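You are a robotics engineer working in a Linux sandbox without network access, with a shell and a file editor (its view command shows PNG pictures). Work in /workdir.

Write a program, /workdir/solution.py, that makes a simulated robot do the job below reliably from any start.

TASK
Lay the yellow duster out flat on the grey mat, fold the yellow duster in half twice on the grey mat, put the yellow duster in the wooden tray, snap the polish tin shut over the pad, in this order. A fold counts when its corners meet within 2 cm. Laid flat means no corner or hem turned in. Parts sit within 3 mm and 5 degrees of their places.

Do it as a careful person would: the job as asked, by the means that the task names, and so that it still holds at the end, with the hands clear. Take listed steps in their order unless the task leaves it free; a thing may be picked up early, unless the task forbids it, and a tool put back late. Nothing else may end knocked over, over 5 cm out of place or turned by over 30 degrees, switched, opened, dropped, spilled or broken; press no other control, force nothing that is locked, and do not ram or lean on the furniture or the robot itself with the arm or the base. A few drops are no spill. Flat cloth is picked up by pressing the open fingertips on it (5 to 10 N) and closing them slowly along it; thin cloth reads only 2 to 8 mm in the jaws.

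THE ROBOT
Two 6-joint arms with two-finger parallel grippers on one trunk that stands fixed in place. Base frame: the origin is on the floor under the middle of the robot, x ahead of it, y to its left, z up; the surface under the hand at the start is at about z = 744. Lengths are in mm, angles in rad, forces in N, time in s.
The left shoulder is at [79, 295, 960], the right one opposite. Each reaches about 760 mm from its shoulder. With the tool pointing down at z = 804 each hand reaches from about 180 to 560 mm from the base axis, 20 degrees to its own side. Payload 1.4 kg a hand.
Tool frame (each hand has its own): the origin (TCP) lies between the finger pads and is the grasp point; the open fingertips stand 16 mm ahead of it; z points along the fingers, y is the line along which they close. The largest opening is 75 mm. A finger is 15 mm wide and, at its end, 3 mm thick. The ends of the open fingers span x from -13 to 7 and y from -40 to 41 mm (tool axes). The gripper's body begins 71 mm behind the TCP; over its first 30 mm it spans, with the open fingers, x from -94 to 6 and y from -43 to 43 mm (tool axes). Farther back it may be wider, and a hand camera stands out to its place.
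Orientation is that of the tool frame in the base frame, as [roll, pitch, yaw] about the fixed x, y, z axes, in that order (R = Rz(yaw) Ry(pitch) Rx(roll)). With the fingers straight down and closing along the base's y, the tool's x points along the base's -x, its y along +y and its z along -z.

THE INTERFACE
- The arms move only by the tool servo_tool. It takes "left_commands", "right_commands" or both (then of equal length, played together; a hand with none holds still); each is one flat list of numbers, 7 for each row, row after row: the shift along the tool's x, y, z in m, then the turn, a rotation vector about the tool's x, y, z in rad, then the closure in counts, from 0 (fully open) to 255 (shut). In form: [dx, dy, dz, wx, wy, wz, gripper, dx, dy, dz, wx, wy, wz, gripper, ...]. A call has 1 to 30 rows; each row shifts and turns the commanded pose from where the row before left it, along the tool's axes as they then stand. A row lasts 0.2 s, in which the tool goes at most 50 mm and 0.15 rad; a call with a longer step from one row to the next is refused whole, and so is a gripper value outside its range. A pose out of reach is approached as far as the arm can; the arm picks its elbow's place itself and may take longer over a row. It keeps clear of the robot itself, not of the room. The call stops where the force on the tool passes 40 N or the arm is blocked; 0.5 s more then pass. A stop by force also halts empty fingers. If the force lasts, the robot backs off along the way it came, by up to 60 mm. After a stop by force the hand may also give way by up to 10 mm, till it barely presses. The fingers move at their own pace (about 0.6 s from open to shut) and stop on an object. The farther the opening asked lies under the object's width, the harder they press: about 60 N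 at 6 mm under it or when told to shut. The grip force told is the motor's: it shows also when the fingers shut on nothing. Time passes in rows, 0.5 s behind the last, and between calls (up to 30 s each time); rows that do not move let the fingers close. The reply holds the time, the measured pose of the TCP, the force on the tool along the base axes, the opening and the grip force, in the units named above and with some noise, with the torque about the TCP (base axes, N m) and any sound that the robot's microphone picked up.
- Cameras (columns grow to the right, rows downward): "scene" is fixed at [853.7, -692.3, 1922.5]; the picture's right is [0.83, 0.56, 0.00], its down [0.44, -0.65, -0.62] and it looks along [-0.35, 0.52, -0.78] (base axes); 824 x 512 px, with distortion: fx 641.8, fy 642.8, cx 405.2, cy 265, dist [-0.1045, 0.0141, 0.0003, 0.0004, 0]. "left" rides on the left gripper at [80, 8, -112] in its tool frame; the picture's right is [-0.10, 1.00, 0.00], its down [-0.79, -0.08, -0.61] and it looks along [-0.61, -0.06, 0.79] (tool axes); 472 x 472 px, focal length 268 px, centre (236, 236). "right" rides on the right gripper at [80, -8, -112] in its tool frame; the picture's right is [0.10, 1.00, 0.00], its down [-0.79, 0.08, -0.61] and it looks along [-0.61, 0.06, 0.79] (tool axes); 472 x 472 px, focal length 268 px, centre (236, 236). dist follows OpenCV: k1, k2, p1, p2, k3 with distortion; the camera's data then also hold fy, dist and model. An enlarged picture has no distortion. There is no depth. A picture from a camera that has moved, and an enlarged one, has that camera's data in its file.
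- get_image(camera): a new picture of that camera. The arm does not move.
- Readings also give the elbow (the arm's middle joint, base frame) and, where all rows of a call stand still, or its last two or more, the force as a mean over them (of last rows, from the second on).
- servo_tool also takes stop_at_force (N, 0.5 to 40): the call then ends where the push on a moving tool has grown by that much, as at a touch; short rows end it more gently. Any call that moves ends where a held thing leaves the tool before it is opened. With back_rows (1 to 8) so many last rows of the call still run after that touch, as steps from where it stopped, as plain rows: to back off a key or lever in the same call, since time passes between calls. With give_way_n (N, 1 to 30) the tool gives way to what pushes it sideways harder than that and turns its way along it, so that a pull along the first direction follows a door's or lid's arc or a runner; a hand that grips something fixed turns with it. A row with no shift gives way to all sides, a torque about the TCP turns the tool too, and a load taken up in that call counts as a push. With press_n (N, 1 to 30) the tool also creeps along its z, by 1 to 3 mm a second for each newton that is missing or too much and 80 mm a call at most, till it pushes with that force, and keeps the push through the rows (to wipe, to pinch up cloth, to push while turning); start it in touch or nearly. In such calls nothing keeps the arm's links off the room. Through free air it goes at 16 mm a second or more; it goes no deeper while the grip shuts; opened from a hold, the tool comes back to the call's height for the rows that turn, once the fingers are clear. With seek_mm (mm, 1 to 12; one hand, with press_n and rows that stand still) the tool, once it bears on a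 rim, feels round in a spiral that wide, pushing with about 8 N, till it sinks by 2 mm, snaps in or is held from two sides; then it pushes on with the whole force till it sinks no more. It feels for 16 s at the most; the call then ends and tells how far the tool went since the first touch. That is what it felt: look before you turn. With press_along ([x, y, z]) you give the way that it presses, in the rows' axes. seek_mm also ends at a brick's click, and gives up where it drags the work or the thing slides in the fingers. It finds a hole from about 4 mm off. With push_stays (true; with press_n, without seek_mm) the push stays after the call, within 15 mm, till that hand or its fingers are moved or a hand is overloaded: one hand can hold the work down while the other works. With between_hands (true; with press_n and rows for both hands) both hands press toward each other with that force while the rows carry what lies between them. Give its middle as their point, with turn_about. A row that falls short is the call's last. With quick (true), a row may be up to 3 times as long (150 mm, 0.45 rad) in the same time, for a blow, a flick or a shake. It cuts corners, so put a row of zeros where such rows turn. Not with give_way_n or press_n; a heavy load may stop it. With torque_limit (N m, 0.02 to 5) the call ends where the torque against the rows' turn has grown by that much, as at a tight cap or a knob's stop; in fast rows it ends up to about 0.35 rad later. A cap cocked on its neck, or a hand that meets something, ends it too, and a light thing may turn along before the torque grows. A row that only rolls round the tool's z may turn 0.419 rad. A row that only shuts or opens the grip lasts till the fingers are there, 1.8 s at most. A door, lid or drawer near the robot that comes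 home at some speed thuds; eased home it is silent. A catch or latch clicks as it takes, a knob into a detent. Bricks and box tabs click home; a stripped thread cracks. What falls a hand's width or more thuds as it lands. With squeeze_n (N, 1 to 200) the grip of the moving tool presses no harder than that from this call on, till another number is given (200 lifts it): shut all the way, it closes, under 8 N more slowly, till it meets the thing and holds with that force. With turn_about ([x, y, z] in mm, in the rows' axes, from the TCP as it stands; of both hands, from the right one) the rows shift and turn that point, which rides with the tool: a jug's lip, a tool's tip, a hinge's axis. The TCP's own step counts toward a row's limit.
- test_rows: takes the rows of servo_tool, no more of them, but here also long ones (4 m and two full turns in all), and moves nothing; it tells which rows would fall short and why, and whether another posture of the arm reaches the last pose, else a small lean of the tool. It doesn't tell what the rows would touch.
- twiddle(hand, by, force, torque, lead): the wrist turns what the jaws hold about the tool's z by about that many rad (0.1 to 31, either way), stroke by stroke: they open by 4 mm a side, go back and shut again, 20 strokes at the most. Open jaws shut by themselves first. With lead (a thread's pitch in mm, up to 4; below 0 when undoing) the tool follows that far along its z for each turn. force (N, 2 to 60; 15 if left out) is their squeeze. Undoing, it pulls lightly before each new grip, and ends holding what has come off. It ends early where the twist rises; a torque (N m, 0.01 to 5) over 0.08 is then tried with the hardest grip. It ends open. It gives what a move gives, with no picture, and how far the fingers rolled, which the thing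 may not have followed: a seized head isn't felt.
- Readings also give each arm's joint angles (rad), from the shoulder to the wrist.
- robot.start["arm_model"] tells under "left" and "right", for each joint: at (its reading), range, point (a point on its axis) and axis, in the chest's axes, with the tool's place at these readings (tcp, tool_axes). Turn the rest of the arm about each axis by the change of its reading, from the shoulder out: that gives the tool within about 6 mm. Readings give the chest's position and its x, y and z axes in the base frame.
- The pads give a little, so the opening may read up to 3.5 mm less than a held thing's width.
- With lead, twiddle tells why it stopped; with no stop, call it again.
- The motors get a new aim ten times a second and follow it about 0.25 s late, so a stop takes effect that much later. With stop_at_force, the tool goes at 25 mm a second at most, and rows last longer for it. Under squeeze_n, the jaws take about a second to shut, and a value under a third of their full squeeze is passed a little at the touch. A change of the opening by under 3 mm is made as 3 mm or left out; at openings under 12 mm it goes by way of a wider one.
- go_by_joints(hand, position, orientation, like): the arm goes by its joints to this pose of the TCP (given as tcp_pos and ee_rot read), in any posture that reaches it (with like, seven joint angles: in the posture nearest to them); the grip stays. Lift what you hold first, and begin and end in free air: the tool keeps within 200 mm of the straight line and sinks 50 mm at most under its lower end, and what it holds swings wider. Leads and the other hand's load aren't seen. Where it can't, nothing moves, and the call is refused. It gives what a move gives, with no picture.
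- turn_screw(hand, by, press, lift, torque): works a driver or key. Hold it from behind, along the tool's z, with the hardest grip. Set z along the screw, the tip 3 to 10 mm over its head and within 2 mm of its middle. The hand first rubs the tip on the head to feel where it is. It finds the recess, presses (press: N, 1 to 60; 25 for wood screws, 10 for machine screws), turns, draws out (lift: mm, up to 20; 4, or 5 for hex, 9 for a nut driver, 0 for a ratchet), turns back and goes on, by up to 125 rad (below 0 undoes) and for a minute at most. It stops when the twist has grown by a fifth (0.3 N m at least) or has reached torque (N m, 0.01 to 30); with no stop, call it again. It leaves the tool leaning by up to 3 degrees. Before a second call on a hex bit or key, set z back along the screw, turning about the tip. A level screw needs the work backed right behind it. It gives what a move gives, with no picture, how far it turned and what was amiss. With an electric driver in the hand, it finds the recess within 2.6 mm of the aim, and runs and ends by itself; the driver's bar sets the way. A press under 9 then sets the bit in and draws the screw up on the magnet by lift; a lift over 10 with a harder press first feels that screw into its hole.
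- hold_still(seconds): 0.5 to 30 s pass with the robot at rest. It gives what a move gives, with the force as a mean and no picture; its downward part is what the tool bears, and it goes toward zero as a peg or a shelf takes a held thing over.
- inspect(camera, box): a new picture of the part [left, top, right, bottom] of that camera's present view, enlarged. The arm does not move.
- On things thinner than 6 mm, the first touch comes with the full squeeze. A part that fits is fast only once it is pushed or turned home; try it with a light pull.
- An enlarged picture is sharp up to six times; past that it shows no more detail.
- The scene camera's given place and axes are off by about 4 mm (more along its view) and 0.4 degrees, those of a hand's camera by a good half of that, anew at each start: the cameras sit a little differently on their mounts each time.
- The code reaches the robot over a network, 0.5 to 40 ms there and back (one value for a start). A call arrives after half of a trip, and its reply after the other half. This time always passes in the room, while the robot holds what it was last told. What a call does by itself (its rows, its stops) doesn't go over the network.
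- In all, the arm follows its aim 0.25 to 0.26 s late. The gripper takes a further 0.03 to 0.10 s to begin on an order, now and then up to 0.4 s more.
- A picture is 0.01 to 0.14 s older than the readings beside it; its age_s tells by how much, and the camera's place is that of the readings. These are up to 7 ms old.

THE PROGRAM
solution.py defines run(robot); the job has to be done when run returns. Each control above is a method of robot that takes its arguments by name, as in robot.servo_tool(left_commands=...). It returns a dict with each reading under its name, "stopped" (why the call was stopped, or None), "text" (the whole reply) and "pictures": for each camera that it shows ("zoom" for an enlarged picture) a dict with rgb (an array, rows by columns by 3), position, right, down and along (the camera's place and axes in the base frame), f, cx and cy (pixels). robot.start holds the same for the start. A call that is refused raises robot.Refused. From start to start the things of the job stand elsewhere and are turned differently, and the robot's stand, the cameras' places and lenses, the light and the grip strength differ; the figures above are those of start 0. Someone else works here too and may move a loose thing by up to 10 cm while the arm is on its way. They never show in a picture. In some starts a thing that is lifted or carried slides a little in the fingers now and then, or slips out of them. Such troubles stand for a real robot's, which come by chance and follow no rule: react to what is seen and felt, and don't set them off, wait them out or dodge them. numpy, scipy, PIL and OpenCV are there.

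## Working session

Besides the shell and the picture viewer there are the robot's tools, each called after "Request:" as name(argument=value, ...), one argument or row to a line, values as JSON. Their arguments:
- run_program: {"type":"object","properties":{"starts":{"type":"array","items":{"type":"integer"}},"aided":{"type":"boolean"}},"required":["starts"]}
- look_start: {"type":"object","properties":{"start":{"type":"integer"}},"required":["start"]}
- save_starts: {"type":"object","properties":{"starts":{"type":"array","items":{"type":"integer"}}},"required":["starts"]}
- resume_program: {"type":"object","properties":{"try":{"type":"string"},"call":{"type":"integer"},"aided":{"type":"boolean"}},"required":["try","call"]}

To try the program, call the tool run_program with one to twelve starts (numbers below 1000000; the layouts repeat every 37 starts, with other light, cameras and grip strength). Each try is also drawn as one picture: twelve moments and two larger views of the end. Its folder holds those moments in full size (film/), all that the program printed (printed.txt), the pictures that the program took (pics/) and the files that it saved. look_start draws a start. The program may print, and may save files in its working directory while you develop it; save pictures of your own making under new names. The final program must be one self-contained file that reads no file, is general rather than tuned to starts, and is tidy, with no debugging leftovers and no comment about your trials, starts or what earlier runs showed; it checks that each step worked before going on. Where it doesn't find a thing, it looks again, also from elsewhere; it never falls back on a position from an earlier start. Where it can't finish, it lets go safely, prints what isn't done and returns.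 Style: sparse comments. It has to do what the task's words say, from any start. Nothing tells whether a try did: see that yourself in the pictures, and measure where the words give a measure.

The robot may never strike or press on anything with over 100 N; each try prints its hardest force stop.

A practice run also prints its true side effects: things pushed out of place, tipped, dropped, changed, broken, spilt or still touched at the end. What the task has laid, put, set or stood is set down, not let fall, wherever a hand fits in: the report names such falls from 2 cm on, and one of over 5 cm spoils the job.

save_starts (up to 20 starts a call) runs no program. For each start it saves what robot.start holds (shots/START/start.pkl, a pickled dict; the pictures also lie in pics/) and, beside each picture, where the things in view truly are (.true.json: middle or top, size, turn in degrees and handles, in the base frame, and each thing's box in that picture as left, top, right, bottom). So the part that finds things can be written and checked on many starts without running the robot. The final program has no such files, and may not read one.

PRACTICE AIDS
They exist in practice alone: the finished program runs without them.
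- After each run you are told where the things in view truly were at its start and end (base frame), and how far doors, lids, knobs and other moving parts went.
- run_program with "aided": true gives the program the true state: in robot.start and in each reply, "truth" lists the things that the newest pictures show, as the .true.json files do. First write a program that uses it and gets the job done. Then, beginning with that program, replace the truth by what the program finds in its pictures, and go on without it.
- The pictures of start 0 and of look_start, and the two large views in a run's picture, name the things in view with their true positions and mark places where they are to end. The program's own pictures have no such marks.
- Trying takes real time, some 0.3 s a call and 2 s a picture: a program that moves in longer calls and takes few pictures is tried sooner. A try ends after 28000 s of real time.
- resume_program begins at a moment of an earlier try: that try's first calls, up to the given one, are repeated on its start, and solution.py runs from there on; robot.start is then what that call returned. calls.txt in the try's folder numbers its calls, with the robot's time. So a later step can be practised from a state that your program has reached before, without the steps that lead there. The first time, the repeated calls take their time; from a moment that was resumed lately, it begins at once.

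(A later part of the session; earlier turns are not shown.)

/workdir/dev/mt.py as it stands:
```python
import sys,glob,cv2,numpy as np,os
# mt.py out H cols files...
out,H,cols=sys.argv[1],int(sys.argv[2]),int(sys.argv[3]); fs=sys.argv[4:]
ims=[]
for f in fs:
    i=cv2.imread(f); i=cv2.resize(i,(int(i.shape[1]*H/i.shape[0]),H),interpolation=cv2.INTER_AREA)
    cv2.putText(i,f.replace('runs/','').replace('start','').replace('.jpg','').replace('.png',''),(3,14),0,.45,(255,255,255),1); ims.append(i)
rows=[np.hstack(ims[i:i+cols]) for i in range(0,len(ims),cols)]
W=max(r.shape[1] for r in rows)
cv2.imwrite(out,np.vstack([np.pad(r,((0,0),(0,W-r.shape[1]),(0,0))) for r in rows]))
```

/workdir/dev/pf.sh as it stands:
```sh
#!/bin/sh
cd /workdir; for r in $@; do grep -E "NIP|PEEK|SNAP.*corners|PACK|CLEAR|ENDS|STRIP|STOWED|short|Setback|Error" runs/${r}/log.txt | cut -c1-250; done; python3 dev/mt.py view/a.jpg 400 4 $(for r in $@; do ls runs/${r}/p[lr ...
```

Request:
resume_program(
  try="028_start0",
  call=135,
  aided=true,
)

```text
start 0: the program ran to its end; ended at 201 s after 45 calls; force stops 0; side effects: none; picture: runs/036_start0/film.png
truly, at the start (base frame, mm): yellow duster middle [376.0, 24.0, 762.0], its own corners [[350.0, 71.0, 746.0], [274.0, -15.0, 731.0], [392.0, 24.0, 775.0], [497.0, 88.0, 741.0]], 29% lying open; grey mat top [545.0, -175.0, 744.0], turned -90.0 degrees; wooden tray top [560.0, 220.0, 746.0], turned -90.0 degrees; polish tin middle [387.0, 241.0, 763.0], turned -81.0 degrees; round pad middle [351.0, 147.0, 748.0], turned 101.0 degrees; polish tin lid middle [346.0, 335.0, 746.0], turned -28.0 degrees; wooden tray middle [560.0, 220.0, 755.0], turned -90.0 degrees
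truly, at the end (base frame, mm): yellow duster middle [404.0, -91.0, 750.0], its own corners [[485.0, -151.0, 785.0], [320.0, -4.0, 765.0], [505.0, -174.0, 745.0], [505.0, -168.0, 747.0]], 26% lying open; grey mat top [545.0, -175.0, 744.0], turned -90.0 degrees; wooden tray top [560.0, 220.0, 746.0], turned -90.0 degrees; polish tin middle [387.0, 241.0, 763.0], turned -81.0 degrees; round pad middle [351.0, 147.0, 748.0], turned 101.0 degrees; polish tin lid middle [346.0, 335.0, 746.0], turned -28.0 degrees; left chest side middle [545.0, -555.0, 813.0], turned -90.0 degrees; wooden tray middle [560.0, 220.0, 755.0], turned -90.0 degrees; chest cover board middle [395.0, -615.0, 757.0], turned -90.0 degrees; chest partition middle [545.0, -615.0, 796.0], turned -90.0 degrees
```

```bash
cd /workdir && sed -i 's/340 6/400 4/' dev/pf.sh; dev/pf.sh 035_start0 036_start0
```

```text
NIP left => 2.6 at [365.5  23.4] err [0.4 1.8 3.9] att [  -1.9    2.1 -137.3]
NIP right => 2.5 at [523.4  25.1] err [ 0.9 -0.3  0.6] att [  5.1 -19.4  14.6]
PEEK 6 right nip [532.4  16.8 745.2] 2.5 [0.3 2.1 9.5] TRUE [[523, 23, 760], [528, 28, 749], [513, -321, 745], [512, -312, 747]] pairs [13. 13.  9.  9.] all 349 top 760.0
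CLEAR 16.21
CLEAR 64.33
ENDS guessed [ 347.1 -144.8  523.5 -150.6] seen [ 347.1 -144.8  523.5 -150.6] TRUE [[522, 42, 911], [354, 85, 748], [500, -163, 745], [498, -153, 747]] pairs [238. 238.  10.  10.] all 288 top 914.0
PEEK 8 right laid [ 513.3 -122.3  754.5] 2.4 [ 0.5 -0.2  0.6] TRUE [[509, -118, 767], [317, 15, 760], [500, -163, 745], [498, -153, 747]] pairs [ 42. 234.  10.  10.] all 256 top 781.0
PEEK 9 right swept [ 511.4 -157.7  752.7] 30.2 [ 2.7 -0.1  0. ] TRUE [[510, -155, 770], [308, -4, 757], [501, -165, 745], [499, -161, 747]] pairs [ 26. 247.   5.   5.] all 253 top 778.0
PACK lengths [191.8 188.4 170.9 182.7] dent 7.19 strip was [356.6 176.5 352.6 172.5] TRUE [[503, -164, 760], [309, 12, 751], [498, -168, 745], [496, -163, 747]] pairs [ 15. 256.   6.   6.] all 262 top 782.0
NIP left => 2.6 at [365.5  23.3] err [0.6 1.8 4.1] att [  -1.9    2.1 -137.3]
NIP right => 3.2 at [523.2  18.6] err [ 0.3 -0.4  0.1] att [  5.1 -19.4  14.6]
PEEK 6 right nip [529.2   8.5 744.9] 3.2 [-0.9  3.5  9.4] TRUE [[519, 15, 756], [523, 17, 749], [514, -321, 745], [515, -311, 747]] pairs [ 8.  8. 10. 10.] all 338 top 762.0
CLEAR 17.55
CLEAR 65.72
ENDS guessed [ 347.1 -144.8  523.5 -150.5] seen [ 347.1 -144.8  512.7 -163.3] TRUE [[520, 36, 910], [365, 70, 745], [507, -161, 745], [507, -151, 747]] pairs [229. 229.  10.  10.] all 271 top 915.0
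PEEK 8 right laid [ 502.2 -130.8  754.6] 1.8 [1.2 0.  0.7] TRUE [[497, -125, 765], [329, 13, 765], [507, -161, 745], [507, -151, 747]] pairs [ 33. 217.  10.  10.] all 250 top 780.0
PEEK 9 right swept [ 499.8 -177.7  753.3] 30.2 [ 2.4  0.6 -0.6] TRUE [[494, -164, 765], [319, -14, 766], [508, -171, 745], [508, -165, 747]] pairs [ 23. 230.   6.   6.] all 247 top 778.0
PACK lengths [177.8 181.5 159.5 184. ] dent 10.86 strip was [356.6 176.5 352.5 172.5] TRUE [[485, -151, 785], [320, -4, 765], [505, -174, 745], [505, -168, 747]] pairs [ 46. 222.   6.   6.] all 252 top 785.0
```

View /workdir/view/a.jpg

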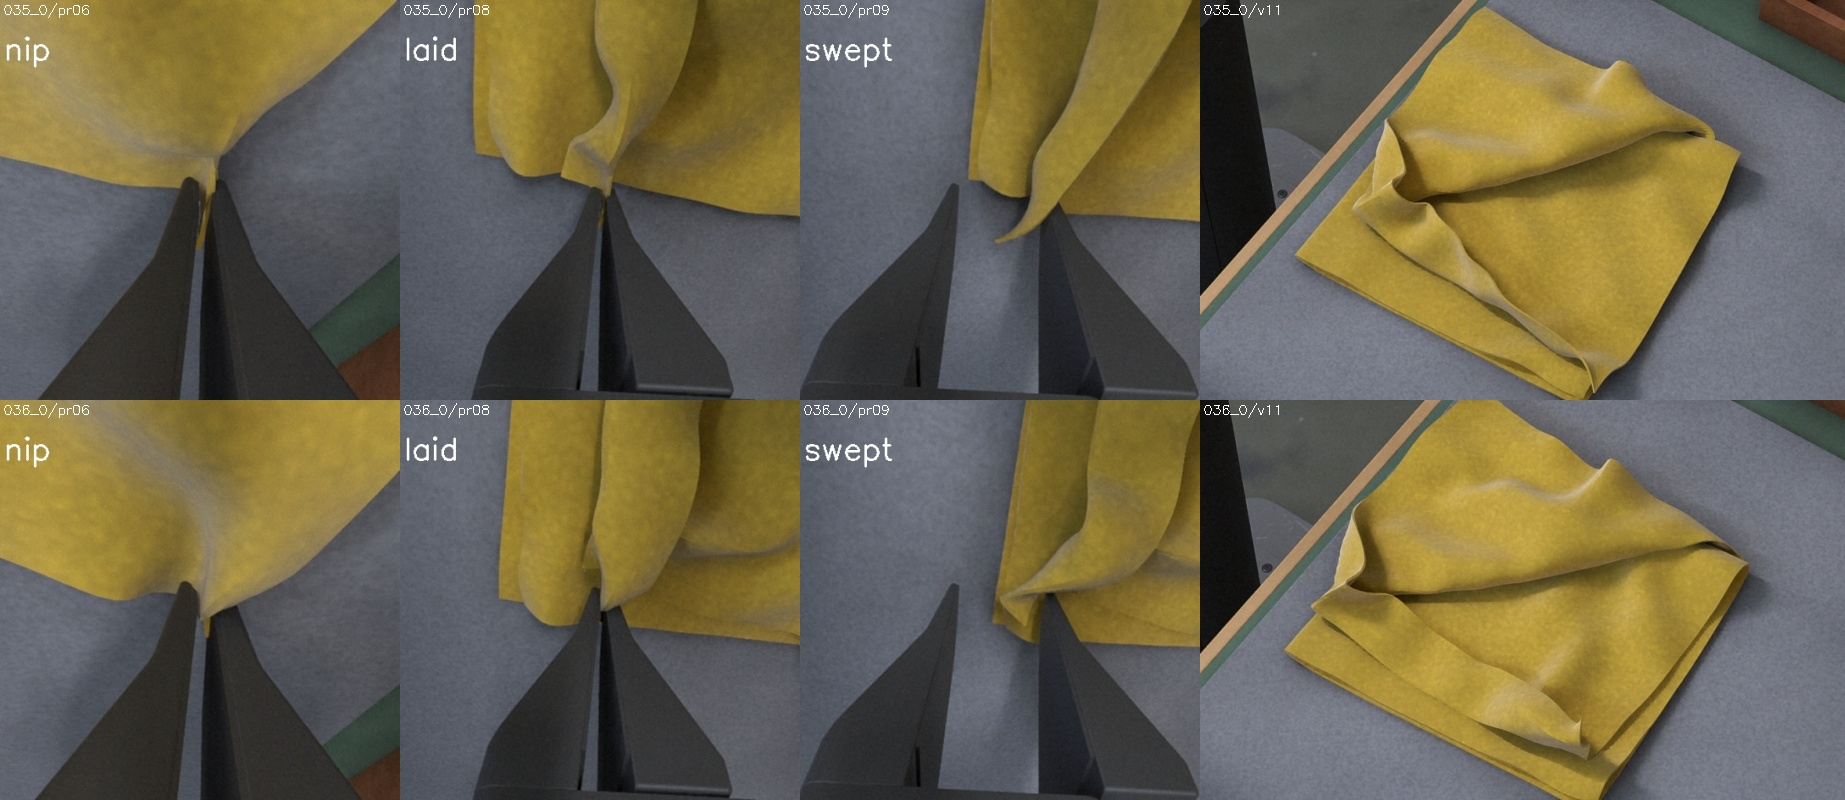

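```bash
cd /workdir && ls runs/036_start0/pics | tail -14; grep -E "^  #|VIEW|NIP|sighted" runs/036_start0/log.txt | sed -n 8,45p | cut -c1-170; python3 dev/mt.py view/a.jpg 480 4 runs/036_start0/v03.jpg runs/036_start0/v04.jpg runs/036_start0/v05.jpg $(ls runs/036_start0/pics/*_right.png | tail -1)
```

```text
187_right.json
187_right.png
196_zoom.json
196_zoom.png
198_zoom.json
198_zoom.png
204_zoom.json
204_zoom.png
207_zoom.json
207_zoom.png
212_left.json
212_left.png
213_zoom.json
213_zoom.png
  sighted left 24 [ 2.1 -3.4  1.3] [-0.4 -0.4  0.1]
VIEW 3 #8 t=158 A=0.29 corners [[528, 23, 752], [530, 27, 745], [513, -332, 745], [513, -322, 747]] open 0.51 top 758.0
  #9 servo_tool t=159.7 w=10 2  l[355, 17, 790] F[0, 0, 0] g36.0
  #10 servo_tool t=160.4 w=11 1  l[355, 16, 765] F[-1, 0, 4] g36.0
  #11 servo_tool t=162.0 w=14 5 {'press_n': 8} l[356, 17, 764] F[-2, 1, 8] g35.9
  #12 servo_tool t=162.9 w=15 2 {'press_n': 8} l[356, 18, 764] F[-1, -2, 9] g36.0
  #13 servo_tool t=163.9 w=16 2 {'press_n': 8} l[356, 18, 764] F[-1, -1, 10] g35.9
  #14 servo_tool t=164.8 w=18 2 {'press_n': 8} l[355, 18, 764] F[0, 0, 9] g36.0
  #15 servo_tool t=165.8 w=19 2 {'press_n': 8} l[355, 18, 764] F[0, -1, 11] g36.0
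  #16 servo_tool t=166.7 w=21 2 {'press_n': 8} l[355, 18, 764] F[-3, 2, 8] g36.0
  #17 servo_tool t=168.7 w=25 7 {'press_n': 8} l[367, 6, 764] F[-3, 3, 10] g2.6
NIP left => 2.6 at [365.5  23.3] err [0.6 1.8 4.1] att [  -1.9    2.1 -137.3]
  #18 servo_tool t=170.4 w=29 6  l[364, 11, 771] F[0, 0, 0] g2.6
  #19 servo_tool t=173.3 w=34 12  r[506, 15, 823] F[-3, -1, 0] g75.0
  sighted right 40 [ 0.6 -1.4 -0.8] [-0.4 -0.2  0.5]
VIEW 4 #21 t=173 A=0.51 corners [[518, 29, 751], [519, 33, 745], [512, -322, 745], [511, -313, 747]] open 0.48 top 759.0
  sighted right 40 [ 0.7 -1.5 -0.6] [-0.3 -0.2  0.4]
VIEW 5 #22 t=173 A=0.08 corners [[518, 29, 751], [519, 33, 745], [512, -322, 745], [511, -313, 747]] open 0.48 top 759.0
  #23 servo_tool t=175.1 w=39 2  r[510, 20, 791] F[-3, -2, 0] g31.6
  #24 servo_tool t=175.8 w=40 1  r[509, 21, 769] F[2, 1, 0] g31.6
  #25 servo_tool t=177.3 w=43 5 {'press_n': 8} r[509, 20, 763] F[-1, 1, 11] g31.6
  #26 servo_tool t=178.3 w=45 2 {'press_n': 8} r[509, 21, 763] F[-3, -2, 7] g31.6
  #27 servo_tool t=179.2 w=46 2 {'press_n': 8} r[509, 21, 762] F[-3, -2, 7] g31.6
  #28 servo_tool t=180.2 w=48 2 {'press_n': 8} r[508, 22, 762] F[0, 0, 11] g31.5
  #29 servo_tool t=182.1 w=53 7 {'press_n': 8} r[514, 12, 763] F[-1, 4, 9] g3.2
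NIP right => 3.2 at [523.2  18.6] err [ 0.3 -0.4  0.1] att [  5.1 -19.4  14.6]
  #31 servo_tool t=185.5 w=61 14  l[362, 43, 929] F[-1, 0, 1] g2.6 r[516, 29, 917] F[1, 2, 0] g1.8
VIEW 7 #32 t=186 A=0.42 corners [[520, 36, 910], [365, 70, 745], [507, -161, 745], [507, -151, 747]] open 0.3 top 915.0
  #33 servo_tool t=188.5 w=69 11  l[350, -132, 777] F[0, 3, 4] g2.6 r[491, -126, 777] F[1, 0, 0] g1.8
  #34 servo_tool t=189.2 w=70 1  l[348, -132, 776] F[-1, 2, 7] g2.6 r[495, -127, 776] F[-2, -2, 0] g1.8
  #35 servo_tool t=190.0 w=72 1  l[347, -131, 776] F[1, 2, 8] g2.5 r[493, -128, 774] F[0, 0, 0] g1.8
  #36 servo_tool t=190.7 w=74 1  l[345, -131, 776] F[1, 1, 9] g2.5 r[493, -128, 774] F[1, 0, 1] g1.8
  #38 servo_tool t=192.3 w=79 2  l[347, -134, 779] F[2, 1, 8] g19.0 r[495, -129, 775] F[-3, -1, 0] g19.6
  #39 servo_tool t=193.7 w=83 4  l[349, -164, 780] F[0, 6, 14] g29.7 r[491, -174, 773] F[2, 1, -1] g30.2
  #41 servo_tool t=194.9 w=87 2  l[292, -132, 820] F[-1, -1, 0] g30.2 r[492, -184, 850] F[1, 0, 0] g30.2
  #42 servo_tool t=197.2 w=89 9  r[319, -326, 1056] F[2, 0, 1] g75.0
  #43 servo_tool t=201.0 w=90 16  l[330, -34, 1016] F[-1, 2, -1] g75.0
  sighted left 108 [-1.6  1.7 -1.2] [ 0.6 -0.3  0.1]
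```

View /workdir/view/a.jpg

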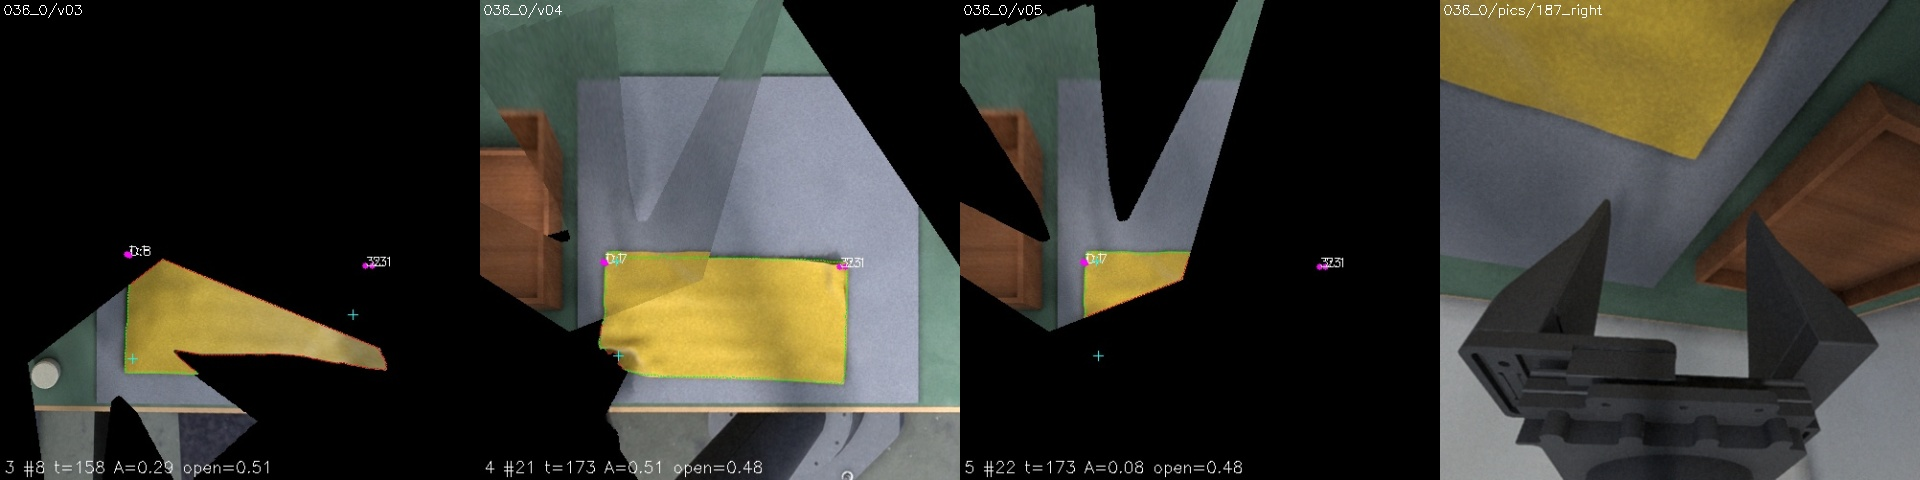

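```bash
cd /workdir; ls; ls dev src; wc -l src/*.py dev/*.py; cat dev/build.sh
```

```text
__pycache__
dev
pics
runs
shots
solution.py
src
start0
view
dev:
60_creaselift.txt
base0.py
base1.py
build.sh
camerr.py
col.py
debug.py
e1.py
e2.py
e3.py
f2.sh
kin0.py
lib.py
mont.py
mt.py
pf.sh
pk.sh
pk2.sh
plan.py
reg.pkl
reg.py
reg2.py
reg3.py
seq.py
src_old
t1.py
t10.py
t11.py
t2.py
t20.py
t21.py
t22.py
t3.py
t4.py
t5.py
t6.py
t7.py
t8.py
t9.py
x1.py
x10.py
x11.py
x12.py
x13.py
x2.py
x3.py
x4.py
x5.py
x6.py
x7.py
x8.py
x9.py

src:
00_geometry.py
10_camera.py
20_rig.py
30_outline.py
40_bench.py
50_hands.py
60_duster.py
70_tin.py
80_run.py
   152 src/00_geometry.py
   198 src/10_camera.py
   186 src/20_rig.py
   132 src/30_outline.py
   108 src/40_bench.py
   192 src/50_hands.py
   326 src/60_duster.py
   190 src/70_tin.py
    29 src/80_run.py
    50 dev/base0.py
   122 dev/base1.py
    27 dev/camerr.py
    19 dev/col.py
   100 dev/debug.py
    18 dev/e1.py
    30 dev/e2.py
    42 dev/e3.py
    15 dev/kin0.py
     5 dev/lib.py
    17 dev/mont.py
    10 dev/mt.py
     6 dev/plan.py
    65 dev/reg.py
    19 dev/reg2.py
    31 dev/reg3.py
    27 dev/seq.py
     8 dev/t1.py
    20 dev/t10.py
    14 dev/t11.py
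    19 dev/t2.py
    19 dev/t20.py
    13 dev/t21.py
    14 dev/t22.py
    25 dev/t3.py
    20 dev/t4.py
    10 dev/t5.py
    15 dev/t6.py
     8 dev/t7.py
    25 dev/t8.py
    16 dev/t9.py
    52 dev/x1.py
    26 dev/x10.py
    36 dev/x11.py
    35 dev/x12.py
    66 dev/x13.py
    32 dev/x2.py
    35 dev/x3.py
   103 dev/x4.py
    22 dev/x5.py
   147 dev/x6.py
    48 dev/x7.py
    31 dev/x8.py
     7 dev/x9.py
  2982 total
#!/bin/sh
cd /workdir; cat src/*.py dev/debug.py $@ > solution.py
python3 - >> solution.py <<'E'
import glob
C={}
for f in sorted(glob.glob('/workdir/runs/*/calib.txt')): C.update(eval(open(f).read()))
print('CALIB='+repr(C))
E
python3 -m py_compile solution.py
```

```bash
cd /workdir; cat src/00_geometry.py src/10_camera.py src/20_rig.py
```

```text
"""Lay out, fold and stow the duster, then snap the polish tin shut over its pad.

Lengths are in mm. A pose is (tip, R): the point between the fingertips and the tool's axes.
"""
import itertools

import cv2
import numpy as np
from scipy.ndimage import gaussian_filter1d, map_coordinates
from scipy.optimize import least_squares
from scipy.spatial.transform import Rotation

LEFT, RIGHT = HANDS = ('left', 'right')
SCENE = 'scene'
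TABLE_Z, MAT_Z = 740.0, 744.0
MAT_HALF = np.array([240.0, 250.0])
SIDE = 348.0
ARM_BASE = {LEFT: np.array([60.0, 300.0, 960.0]), RIGHT: np.array([60.0, -300.0, 960.0])}
TIP = np.array([0.0, 0.0, 16.0])
UP = np.array([0.0, 0.0, 1.0])
FULL_GAP = 75.0


class Setback(Exception):
    """A step did not work; it may be tried again."""


# ---------------------------------------------------------------- geometry

def vec(*values):
    return np.array(values, float)


def at(point, z):
    return vec(point[0], point[1], z)


def norm(v):
    return float(np.linalg.norm(v))


def unit(v):
    return v / (norm(v) + 1e-9)


def heading(v):
    return float(np.arctan2(v[1], v[0]))


def toward(angle):
    return vec(np.cos(angle), np.sin(angle))


def across(v):
    return vec(-v[1], v[0])


def wrap(angle, period=2 * np.pi):
    return (angle + period / 2) % period - period / 2


def turn(rotvec):
    return cv2.Rodrigues(np.asarray(rotvec, float))[0]


def turn_between(R0, R1):
    return Rotation.from_matrix(R0.T @ R1).as_rotvec()


def tool(azimuth, tilt=0.0):
    """Fingers down, leaning toward the azimuth and closing across it."""
    return turn([0, 0, azimuth]) @ turn([0, np.pi - tilt, 0])


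def bearing(hand, point):
    return heading(point[:2] - ARM_BASE[hand][:2])


def attitude(hand, tip, R):
    """R as a lean (a level rotation vector) and an azimuth within half a turn of the arm's bearing."""
    lean = unit(np.cross(-UP, R[:, 2])) * np.arccos(np.clip(-R[2, 2], -1, 1))
    ahead = bearing(hand, tip)
    return vec(lean[0], lean[1], ahead + wrap(heading(-turn(-lean) @ R[:, 0]) - ahead))


def from_attitude(angles):
    return turn(at(angles, 0)) @ tool(angles[2])


def posture(hand, tip, R):
    """A point on each joint's axis, the axes, and the margin to the arm's limits."""
    upper, fore, link = 264.0, 252.2, 74.0
    wrist = tip - R @ (TIP + [44, 0, 166.3])
    swing = bearing(hand, wrist)
    plane = turn([0, 0, swing])
    out, hinge = plane[:, 0], plane[:, 1]
    M = plane.T @ R
    pitch = np.arctan2(M[0, 2], M[2, 2]) % (2 * np.pi)
    yaw, roll = np.arcsin(np.clip(-M[1, 2], -1, 1)), np.arctan2(M[1, 0], M[1, 1])
    shoulder = ARM_BASE[hand] + 20 * out
    knuckle = wrist - link * (np.sin(pitch) * out + np.cos(pitch) * UP)
    span = knuckle - shoulder
    bend = np.arccos(np.clip((span @ span - upper ** 2 - fore ** 2) / (2 * upper * fore), -1, 1))
    lift = np.arctan2(span @ out, span[2]) - np.arctan2(fore * np.sin(bend), upper + fore * np.cos(bend))
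    elbow = shoulder + upper * (np.sin(lift) * out + np.cos(lift) * UP)
    bend += 0.2402
    margin = min((upper + fore - 4 - norm(span)) / 200, 2.06 - lift, lift + 1.536, 3.054 - bend,
                 1.536 - abs(pitch - lift - bend), 1.536 - abs(yaw), 2.06 - abs(roll), 1.45 - abs(swing),
                 (norm((wrist - shoulder)[:2]) - 70) / 100)
    points = [ARM_BASE[hand], shoulder, elbow, knuckle, wrist, wrist]
    axes = [UP, hinge, hinge, hinge, np.cos(pitch) * out - np.sin(pitch) * UP, R[:, 2]]
    return points, axes, margin


def balls(hand, tip, R):
    """Centres and radii of balls that hold the hand and the forearm."""
    _, _, elbow, knuckle, wrist, _ = posture(hand, tip, R)[0]
    parts = np.array([(-5, 0, -35, 32), (-44, 0, -120, 68), (65, 0, -130, 42), (-44, 0, -180, 52)], float)
    arm = [knuckle + share * (elbow - knuckle) for share in (0, 0.25, 0.5, 0.75, 1)]
    return np.vstack([tip + parts[:, :3] @ R.T, arm]), np.r_[parts[:, 3], [52] * len(arm)]


def clearance(poses):
    """The room between the two arms."""
    (left, left_radii), (right, right_radii) = (balls(hand, *poses[hand][:2]) for hand in HANDS)
    return (np.linalg.norm(left[:, None] - right, axis=2) - left_radii[:, None] - right_radii).min()


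def with_offsets(hand, tip, R, offsets):
    """The pose that results from turning each joint by its offset."""
    points, axes, _ = posture(hand, tip, R)
    for point, axis, offset in reversed(list(zip(points, axes, offsets))):
        step = turn(axis * offset)
        tip, R = point + step @ (tip - point), step @ R
    return tip, R


class Frame:
    """A place and a turn on the table."""

    def __init__(self, origin, yaw):
        self.origin, self.yaw = np.array(origin[:2], float), float(yaw)
        self.x = toward(yaw)
        self.y = across(self.x)

    def world(self, local):
        return self.origin + np.asarray(local, float) @ np.array([self.x, self.y])

    def local(self, world):
        return (np.asarray(world, float)[..., :2] - self.origin) @ np.array([self.x, self.y]).T


# ---------------------------------------------------------------- pictures

class View:
    """A picture with its camera."""

    def __init__(self, picture):
        self.rgb = picture['rgb']
        self.position = np.array(picture['position'], float)
        self.axes = np.array([picture['right'], picture['down'], picture['along']], float)
        self.focal = vec(picture['f'], picture.get('fy', picture['f']))
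        self.centre = vec(picture['cx'], picture['cy']) - 0.5
        self.dist = list(picture.get('dist', (0, 0)))[:2]
        self.hidden = np.zeros(self.rgb.shape[:2], bool)
        logs = np.log(cv2.GaussianBlur(self.rgb.astype(np.float32), (0, 0), 0.8) + 4)
        self.red, self.blue, self.light = logs[..., 0] - logs[..., 1], logs[..., 2] - logs[..., 1], logs[..., 1]

    def moved(self, rotation, pivot, shift):
        other = object.__new__(View)
        other.__dict__.update(self.__dict__)
        other.position = pivot + rotation @ (self.position - pivot) + shift
        other.axes = self.axes @ rotation.T
        return other

    def stretch(self, flat):
        r2 = np.minimum((flat ** 2).sum(-1, keepdims=True), 2)
        return 1 + self.dist[0] * r2 + self.dist[1] * r2 ** 2

    def project(self, points):
        local = (np.asarray(points, float) - self.position) @ self.axes.T
        flat = local[..., :2] / np.maximum(local[..., 2:], 1)
        return flat * self.stretch(flat) * self.focal + self.centre

    def rays(self, pixels):
        seen = flat = (np.asarray(pixels, float) - self.centre) / self.focal
        for _ in range(4):
            flat = seen / self.stretch(flat)
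        return flat @ self.axes[:2] + self.axes[2]

    def ground(self, pixels, z):
        rays = self.rays(pixels)
        return (self.position + rays * (z - self.position[2]) / rays[..., 2:])[..., :2]

    def sample(self, image, points):
        """The image's values where a grid of points appears; nan outside the picture."""
        pixels = np.clip(self.project(points), -9, 9999).astype(np.float32)
        return cv2.remap(image.astype(np.float32), pixels, None, cv2.INTER_LINEAR, borderValue=np.nan)

    def hide(self, points, margin):
        """Marks the convex body with these corners as standing in the way."""
        depth = (points - self.position) @ self.axes[2] - 10
        front, back = points[depth > 0], points[depth <= 0]
        if len(front):
            share = depth[depth > 0][:, None] / (depth[depth > 0][:, None] - depth[depth <= 0])
            cut = front[:, None] + share[..., None] * (back - front[:, None])
            hull = cv2.convexHull(np.round(self.project(np.vstack([front, *cut]))).astype(np.int32))
            body = np.zeros(self.hidden.shape, np.uint8)
            cv2.fillConvexPoly(body, hull, 1)
            self.hidden |= grown(body, margin)

    def yellow(self):
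        return (self.blue < -0.33) & (self.red < -0.55 * self.blue) & (self.red > -0.02)

    def green(self):
        return (self.red < -0.11) & (self.blue < -0.03)

    def grey(self):
        return (abs(self.red) < 0.13) & (self.blue > -0.06) & (self.blue < 0.25)

    def wooden(self):
        return (self.red > 0.22) & (self.red > -0.65 * self.blue) & (self.red < -2 * self.blue)

    def crimson(self):
        return (self.red > 0.3) & (self.red > -2 * self.blue)

    def shine(self):
        """How much lighter each place is than the table top."""
        green = self.green()
        return self.light - np.median(self.light[green] if green.any() else self.light)

    def cream(self, least=0.4):
        return (self.red > -0.08) & (self.red < 0.22) & (self.blue > -0.33) & (self.blue < -0.01) & (self.shine() > least)

    def inside_tin(self):
        return self.yellow() | self.cream() | (self.shine() < -0.8) & ~self.green() & ~self.crimson()


def disc(radius):
    return cv2.getStructuringElement(cv2.MORPH_ELLIPSE, (2 * int(radius) + 1,) * 2)


def grown(mask, radius):
    return cv2.dilate(mask.astype(np.uint8), disc(radius)) > 0


def shrunk(mask, radius):
    return cv2.erode(mask.astype(np.uint8), disc(radius)) > 0


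def largest(mask):
    count, labels, stats, _ = cv2.connectedComponentsWithStats(mask.astype(np.uint8))
    return labels == 1 + np.argmax(stats[1:, cv2.CC_STAT_AREA]) if count > 1 else mask


class Grid:
    """A square top view of the table; columns run along the frame's x, rows along its y."""

    def __init__(self, frame, half, cell):
        self.frame, self.cell = frame, cell
        self.ticks = np.arange(-half, half + cell / 2, cell)
        self.points = frame.world(np.dstack(np.meshgrid(self.ticks, self.ticks)))

    def level(self, z):
        return np.dstack([self.points, np.full(self.points.shape[:2], z)])

    def place(self, cells):
        return self.frame.world(self.ticks[0] + self.cell * np.asarray(cells, float))


def box_mean(image, half, cell):
    return cv2.blur(image, tuple(2 * int(round(h / cell)) + 1 for h in half), borderType=cv2.BORDER_CONSTANT)


def rough_mat(view):
    """The grey rectangle that the green table top surrounds."""
    cell, ring = 6, 36
    green = grown(shrunk(view.green(), 3), 3)
    table = np.zeros(green.shape, np.uint8)
    if green.any():
        cv2.fillConvexPoly(table, cv2.convexHull(cv2.findNonZero(green.astype(np.uint8))), 1)
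    grey = (view.grey() | view.yellow()) & (table > 0)
    share = np.prod(MAT_HALF) / np.prod(MAT_HALF + ring)
    best = (-np.inf, None)
    for yaw in np.radians(np.arange(-60, 31, 3)):
        grid = Grid(Frame((480, -100), yaw), 700, cell)
        is_green, is_grey = (np.nan_to_num(view.sample(m, grid.level(MAT_Z))) for m in (green, grey))
        inside = box_mean(is_green, MAT_HALF, cell)
        around = (box_mean(is_green, MAT_HALF + ring, cell) - share * inside) / (1 - share)
        score = around - 3 * inside + 2 * box_mean(is_grey, MAT_HALF, cell)
        row, column = np.unravel_index(np.argmax(score), score.shape)
        if score[row, column] > best[0]:
            best = (score[row, column], Frame(grid.place((column, row)), yaw))
    return best[1]


def mat_rim(mat, eye):
    """Points along the mat's outline as it appears from the eye, and their outward directions."""
    points, normals = [], []
    for axis, sign in itertools.product((0, 1), (-1, 1)):
        normal = sign * (mat.x, mat.y)[axis]
        middle = mat.origin + normal * MAT_HALF[axis]
        z = TABLE_Z if (eye[:2] - middle) @ normal > 0 else MAT_Z
        for step in np.linspace(-1, 1, 39) * (MAT_HALF[1 - axis] - 8):
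            points.append(at(middle + step * across(normal), z))
            normals.append(at(normal, 0))
    return np.array(points), np.array(normals)


def match_rim(view, mat, reach):
    """Seeks the step from grey to green within reach (px) of the mat's expected outline."""
    points, normals = mat_rim(mat, view.position)
    pixels = view.project(points)
    along = view.project(points + np.cross(UP, normals)) - pixels
    out = along[:, ::-1] * [1, -1] / (np.linalg.norm(along, axis=1, keepdims=True) + 1e-9)
    out *= np.sign(((view.project(points + normals) - pixels) * out).sum(1))[:, None]
    steps = np.arange(-reach - 3, reach + 3.1, 0.5)
    probes = pixels[:, None] + out[:, None] * steps[:, None]

    def read(image, outside=np.nan):
        return map_coordinates(image.astype(np.float32), [probes[..., 1], probes[..., 0]], order=1, cval=outside)

    tint, light = read(view.red + view.blue), read(view.light)
    fits = (read(view.grey() & ~view.hidden)[:, :-12] > 0.5) & (read(view.green())[:, 12:] > 0.5)
    fits &= light[:, :-12] > light[:, 12:] - 0.1
    drop = np.where(fits, (tint[:, :-4] - tint[:, 4:])[:, 4:-4], 0)
    peak = drop.max(1, keepdims=True)
    weight = np.clip(drop - 0.6 * peak, 0, None) * (abs(np.arange(drop.shape[1]) - drop.argmax(1)[:, None]) < 5)
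    shift = (weight * steps[6:-6]).sum(1) / (weight.sum(1) + 1e-9)
    good = (peak[:, 0] > 0.1) & ((points - view.position) @ view.axes[2] > 30)
    return good, (pixels + out * shift[:, None])[good], out[good]


def fit_to_rim(model, spread, reaches, noise):
    """Finds the parameters at which each (view, mat) of model(parameters) shows the rim where it is expected."""
    guess = np.zeros(len(spread))
    for reach in reaches:
        matches = [match_rim(view, mat, reach) for view, mat in model(guess * spread)]
        scale = max(reach / 6, noise)

        def misfit(x):
            errors = np.concatenate([((view.project(mat_rim(mat, view.position)[0][good]) - pixels) * out).sum(1)
                                     for (view, mat), (good, pixels, out) in zip(model(x * spread), matches)])
            return np.r_[np.sign(errors) * np.sqrt(np.log1p((errors / scale) ** 2)) / 2, x]

        result = least_squares(misfit, guess, max_nfev=15)
        guess = result.x
    return guess * spread, int((abs(result.fun[:-len(spread)]) < 0.5).sum())


# ---------------------------------------------------------------- the robot

def box(xs, ys, zs):
    return np.array(list(itertools.product(xs, ys, zs)), float)


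def closure(gap):
    return 255 * (1 - gap / FULL_GAP)


SHUT, OPEN = 255.0, 0.0
TRUNK_PLATE = box((-30, 175), (-410, 410), (805, 860))
HAND_BODY = box((-100, 10), (-66, 66), (-62, -200))
HAND_CAMERA = box((0, 105), (-32, 32), (-92, -150))
FINGER = np.vstack([box((-14, 8), (-1, 5), (18,)), box((-50, 8), (-1, 28), (-62,))])
EYE = vec(80, 0, -112)


class Rig:
    """The robot, with its readings corrected by what the cameras showed."""

    def __init__(self, robot):
        self.robot, self.state = robot, robot.start
        self.errors = {hand: np.zeros(15) for hand in HANDS}
        self.scene_error = np.zeros(6)
        self.scene = View(robot.start['pictures'].get(SCENE) or self.picture(SCENE))
        self.grip = {hand: SHUT if self.state[hand + '_grasp_force'] > 5 else closure(self.gap(hand))
                     for hand in HANDS}

    def gap(self, hand):
        return float(np.clip(self.state[hand + '_finger_gap'], 0, FULL_GAP))

    def force(self, hand):
        return np.array(self.state[hand + '_contact_force'], float)

    def torque(self, hand):
        return np.array(self.state[hand + '_torque'], float)

    def reading(self, hand):
        R = Rotation.from_euler('xyz', self.state[hand + '_ee_rot']).as_matrix()
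        return self.state[hand + '_tcp_pos'] + R @ TIP, R

    def pose(self, hand):
        tip, R = with_offsets(hand, *self.reading(hand), self.errors[hand][:6])
        return tip + self.errors[hand][6:9], R

    def tip(self, hand):
        return self.pose(hand)[0]

    def as_read(self, hand, tip, R):
        return with_offsets(hand, tip - self.errors[hand][6:9], R, -self.errors[hand][:6])

    def reaches(self, hand, tip, R, margin=0.05):
        eye = tip + R @ (EYE - TIP)
        if eye[0] < 208 and eye[2] < 895 or posture(hand, tip, R)[2] < 0:
            return False
        return posture(hand, *self.as_read(hand, tip, R))[2] > margin

    def leaned(self, hand, tip, R, margin=0.05):
        """R, leaned away from the shoulder as far as it takes to reach the tip."""
        axis = at(-across(toward(bearing(hand, tip))), 0)
        for angle in np.arange(0, 1.7, 0.025):
            if self.reaches(hand, tip, turn(axis * angle) @ R, margin):
                return turn(axis * angle) @ R
        return R

    def course(self, goals, step, rows, pace):
        """For each hand the (tip, R, grip) that lead through its goals in short steps."""
        paths = {hand: [(*self.pose(hand), self.grip[hand])] for hand in goals}
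        for stage in range(max(map(len, goals.values()))):
            legs, count = {}, rows
            for hand, path in paths.items():
                goal = goals[hand][stage] if stage < len(goals[hand]) else (None, None, None)
                tip, R, grip = (old if new is None else new for old, new in zip(path[-1], goal))
                moves = goal[0] is not None or goal[1] is not None
                start = attitude(hand, *path[-1][:2])
                spin = attitude(hand, tip, self.leaned(hand, tip, R) if moves else R) - start
                legs[hand] = (path[-1][0], start, path[-1][2], tip - path[-1][0], spin, grip - path[-1][2], moves)
                count = max(count, int(np.ceil(max(norm(tip - path[-1][0]) / step, norm(spin) / 0.13) / pace)))
            for hand, (tip, start, grip, shift, spin, squeeze, moves) in legs.items():
                for share in np.arange(1, count + 1) / count:
                    there, turned = tip + shift * share, from_attitude(start + spin * share)
                    paths[hand].append((there, self.leaned(hand, there, turned, 0.02) if moves else turned,
                                        grip + squeeze * share))
        return paths

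    def move(self, goals, step=42, rows=1, rest=0, **options):
        """Takes each hand through its (tip, R, grip) goals; None keeps a part as it is."""
        goals = {hand: goal if isinstance(goal, list) else [goal] for hand, goal in goals.items()}
        pace = 3 if options.get('quick') else 1
        paths = self.course(goals, step, rows, pace)
        for hand, path in paths.items():
            if min(posture(hand, tip, R)[2] for tip, R, _ in path) < -0.2:
                raise Setback(f'the way is out of the {hand} arm\'s reach')
        read = [[(*self.as_read(hand, tip, R), grip) for tip, R, grip in path] for hand, path in paths.items()]
        commands = []
        for before, after in itertools.pairwise(zip(*read)):
            legs = [(R0, tip1 - R1 @ TIP - tip0 + R0 @ TIP, turn_between(R0, R1), np.clip(grip, 0, 255))
                    for (tip0, R0, _), (tip1, R1, grip) in zip(before, after)]
            size = max(max(norm(shift) / 49, norm(spin) / 0.148) for _, shift, spin, _ in legs)
            parts = max(1, int(np.ceil(size / pace)))
            for part in range(parts):
                commands.append([[*(shift @ R @ turn(spin * part / parts) / parts / 1000), *(spin / parts), grip]
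                                 for R, shift, spin, grip in legs])
        commands += [[[0] * 6 + row[6:] for row in commands[-1]]] * rest
        for first in range(0, len(commands), 30):
            batch = np.round(commands[first:first + 30], 6)
            self.state = self.robot.servo_tool(
                **{hand + '_commands': batch[:, i].ravel().tolist() for i, hand in enumerate(goals)}, **options)
            self.grip.update(zip(goals, batch[-1, :, 6]))
            if self.state['stopped']:
                break
        return self.state['stopped']

    def go(self, goals, **options):
        """A move through free air; it has to arrive."""
        goals = {hand: goal if isinstance(goal, list) else [goal] for hand, goal in goals.items()}
        ends = {hand: goal[-1][0] for hand, goal in goals.items() if goal[-1][0] is not None}
        for _ in range(3):
            stopped = self.move(goals, **options)
            if not stopped and all(norm(self.tip(hand) - end) < 30 for hand, end in ends.items()):
                return
            goals = {hand: self.remaining(hand, goal) for hand, goal in goals.items()}
        raise Setback('the arm was stopped on its way')

    def remaining(self, hand, goal):
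        placed = [i for i, (tip, _, _) in enumerate(goal) if tip is not None]
        return goal[min(placed, key=lambda i: norm(goal[i][0] - self.tip(hand)), default=0):]

    def settle(self, goals, within=1.5):
        for _ in range(3):
            if all(norm(self.tip(hand) - goal[0]) < within for hand, goal in goals.items()):
                break
            self.move(goals)

    def picture(self, camera, window=None):
        if window is None:
            return self.robot.get_image(camera=camera)['pictures'][camera]
        return self.robot.inspect(camera=camera, box=[int(v) for v in window])['pictures']['zoom']

    def corrected(self, view, hand, reading, errors):
        tip, R = with_offsets(hand, *reading, errors[:6])
        view = view.moved(turn(reading[1] @ errors[9:12]), view.position, reading[1] @ errors[12:])
        return view.moved(R @ reading[1].T, reading[0], tip + errors[6:9] - reading[0])

    def look(self, camera, window=None):
        view = View(self.picture(camera, window))
        if camera == SCENE:
            view = view.moved(turn(self.scene_error[:3]), view.position, self.scene_error[3:])
        else:
            view = self.corrected(view, camera, self.reading(camera), self.errors[camera])
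        return self.masked(view, camera)

    def masked(self, view, camera):
        """Marks where the robot itself stands in the picture."""
        scale = view.focal[0] / 268
        view.hide(TRUNK_PLATE, 4 * scale)
        for hand in HANDS:
            tip, R = self.pose(hand)
            parts = [(FINGER + [0, self.gap(hand) / 2, 0]) * [1, side, 1] for side in (-1, 1)] + [HAND_BODY]
            for part in parts + [HAND_CAMERA] * (hand != camera):
                view.hide(tip + (part - TIP) @ R.T, scale * (7 if hand == camera else 2))
            if hand != camera:
                cube = box(*[(-50, 50)] * 3)
                for ends in itertools.pairwise(posture(hand, tip, R)[0][:5]):
                    view.hide(np.vstack([end + cube for end in ends]), 1)
        return view

    def zoom_on(self, points):
        """The scene camera's picture of these points."""
        pixels = self.scene.project(points)
        size = self.scene.rgb.shape[1::-1]
        low, high = np.clip(pixels.min(0), 0, np.subtract(size, 60)), np.clip(pixels.max(0), 60, size)
        return self.look(SCENE, [*low, *np.maximum(high, low + 60)])

    def viewpoint(self, hand, target, height, azimuth):
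        """A pose from which the hand's camera, about this high above the target, sees it clear of the fingers."""
        options = itertools.product(np.arange(-0.2, 0.9, 0.05), (0.25, 0.15, 0.05), (1, 0.9, 0.8, 0.7))
        for tilt, ahead, scale in sorted(options, key=lambda o: abs(o[0] + 0.1) - 2 * o[1] - 2 * o[2]):
            R, sight = tool(azimuth, tilt), tool(azimuth, tilt + ahead)[:, 2]
            tip = target + sight * scale * height / sight[2] - R @ (EYE - TIP)
            if self.reaches(hand, tip, R, 0.08):
                return tip, R
        raise Setback('the arm cannot look there')
```

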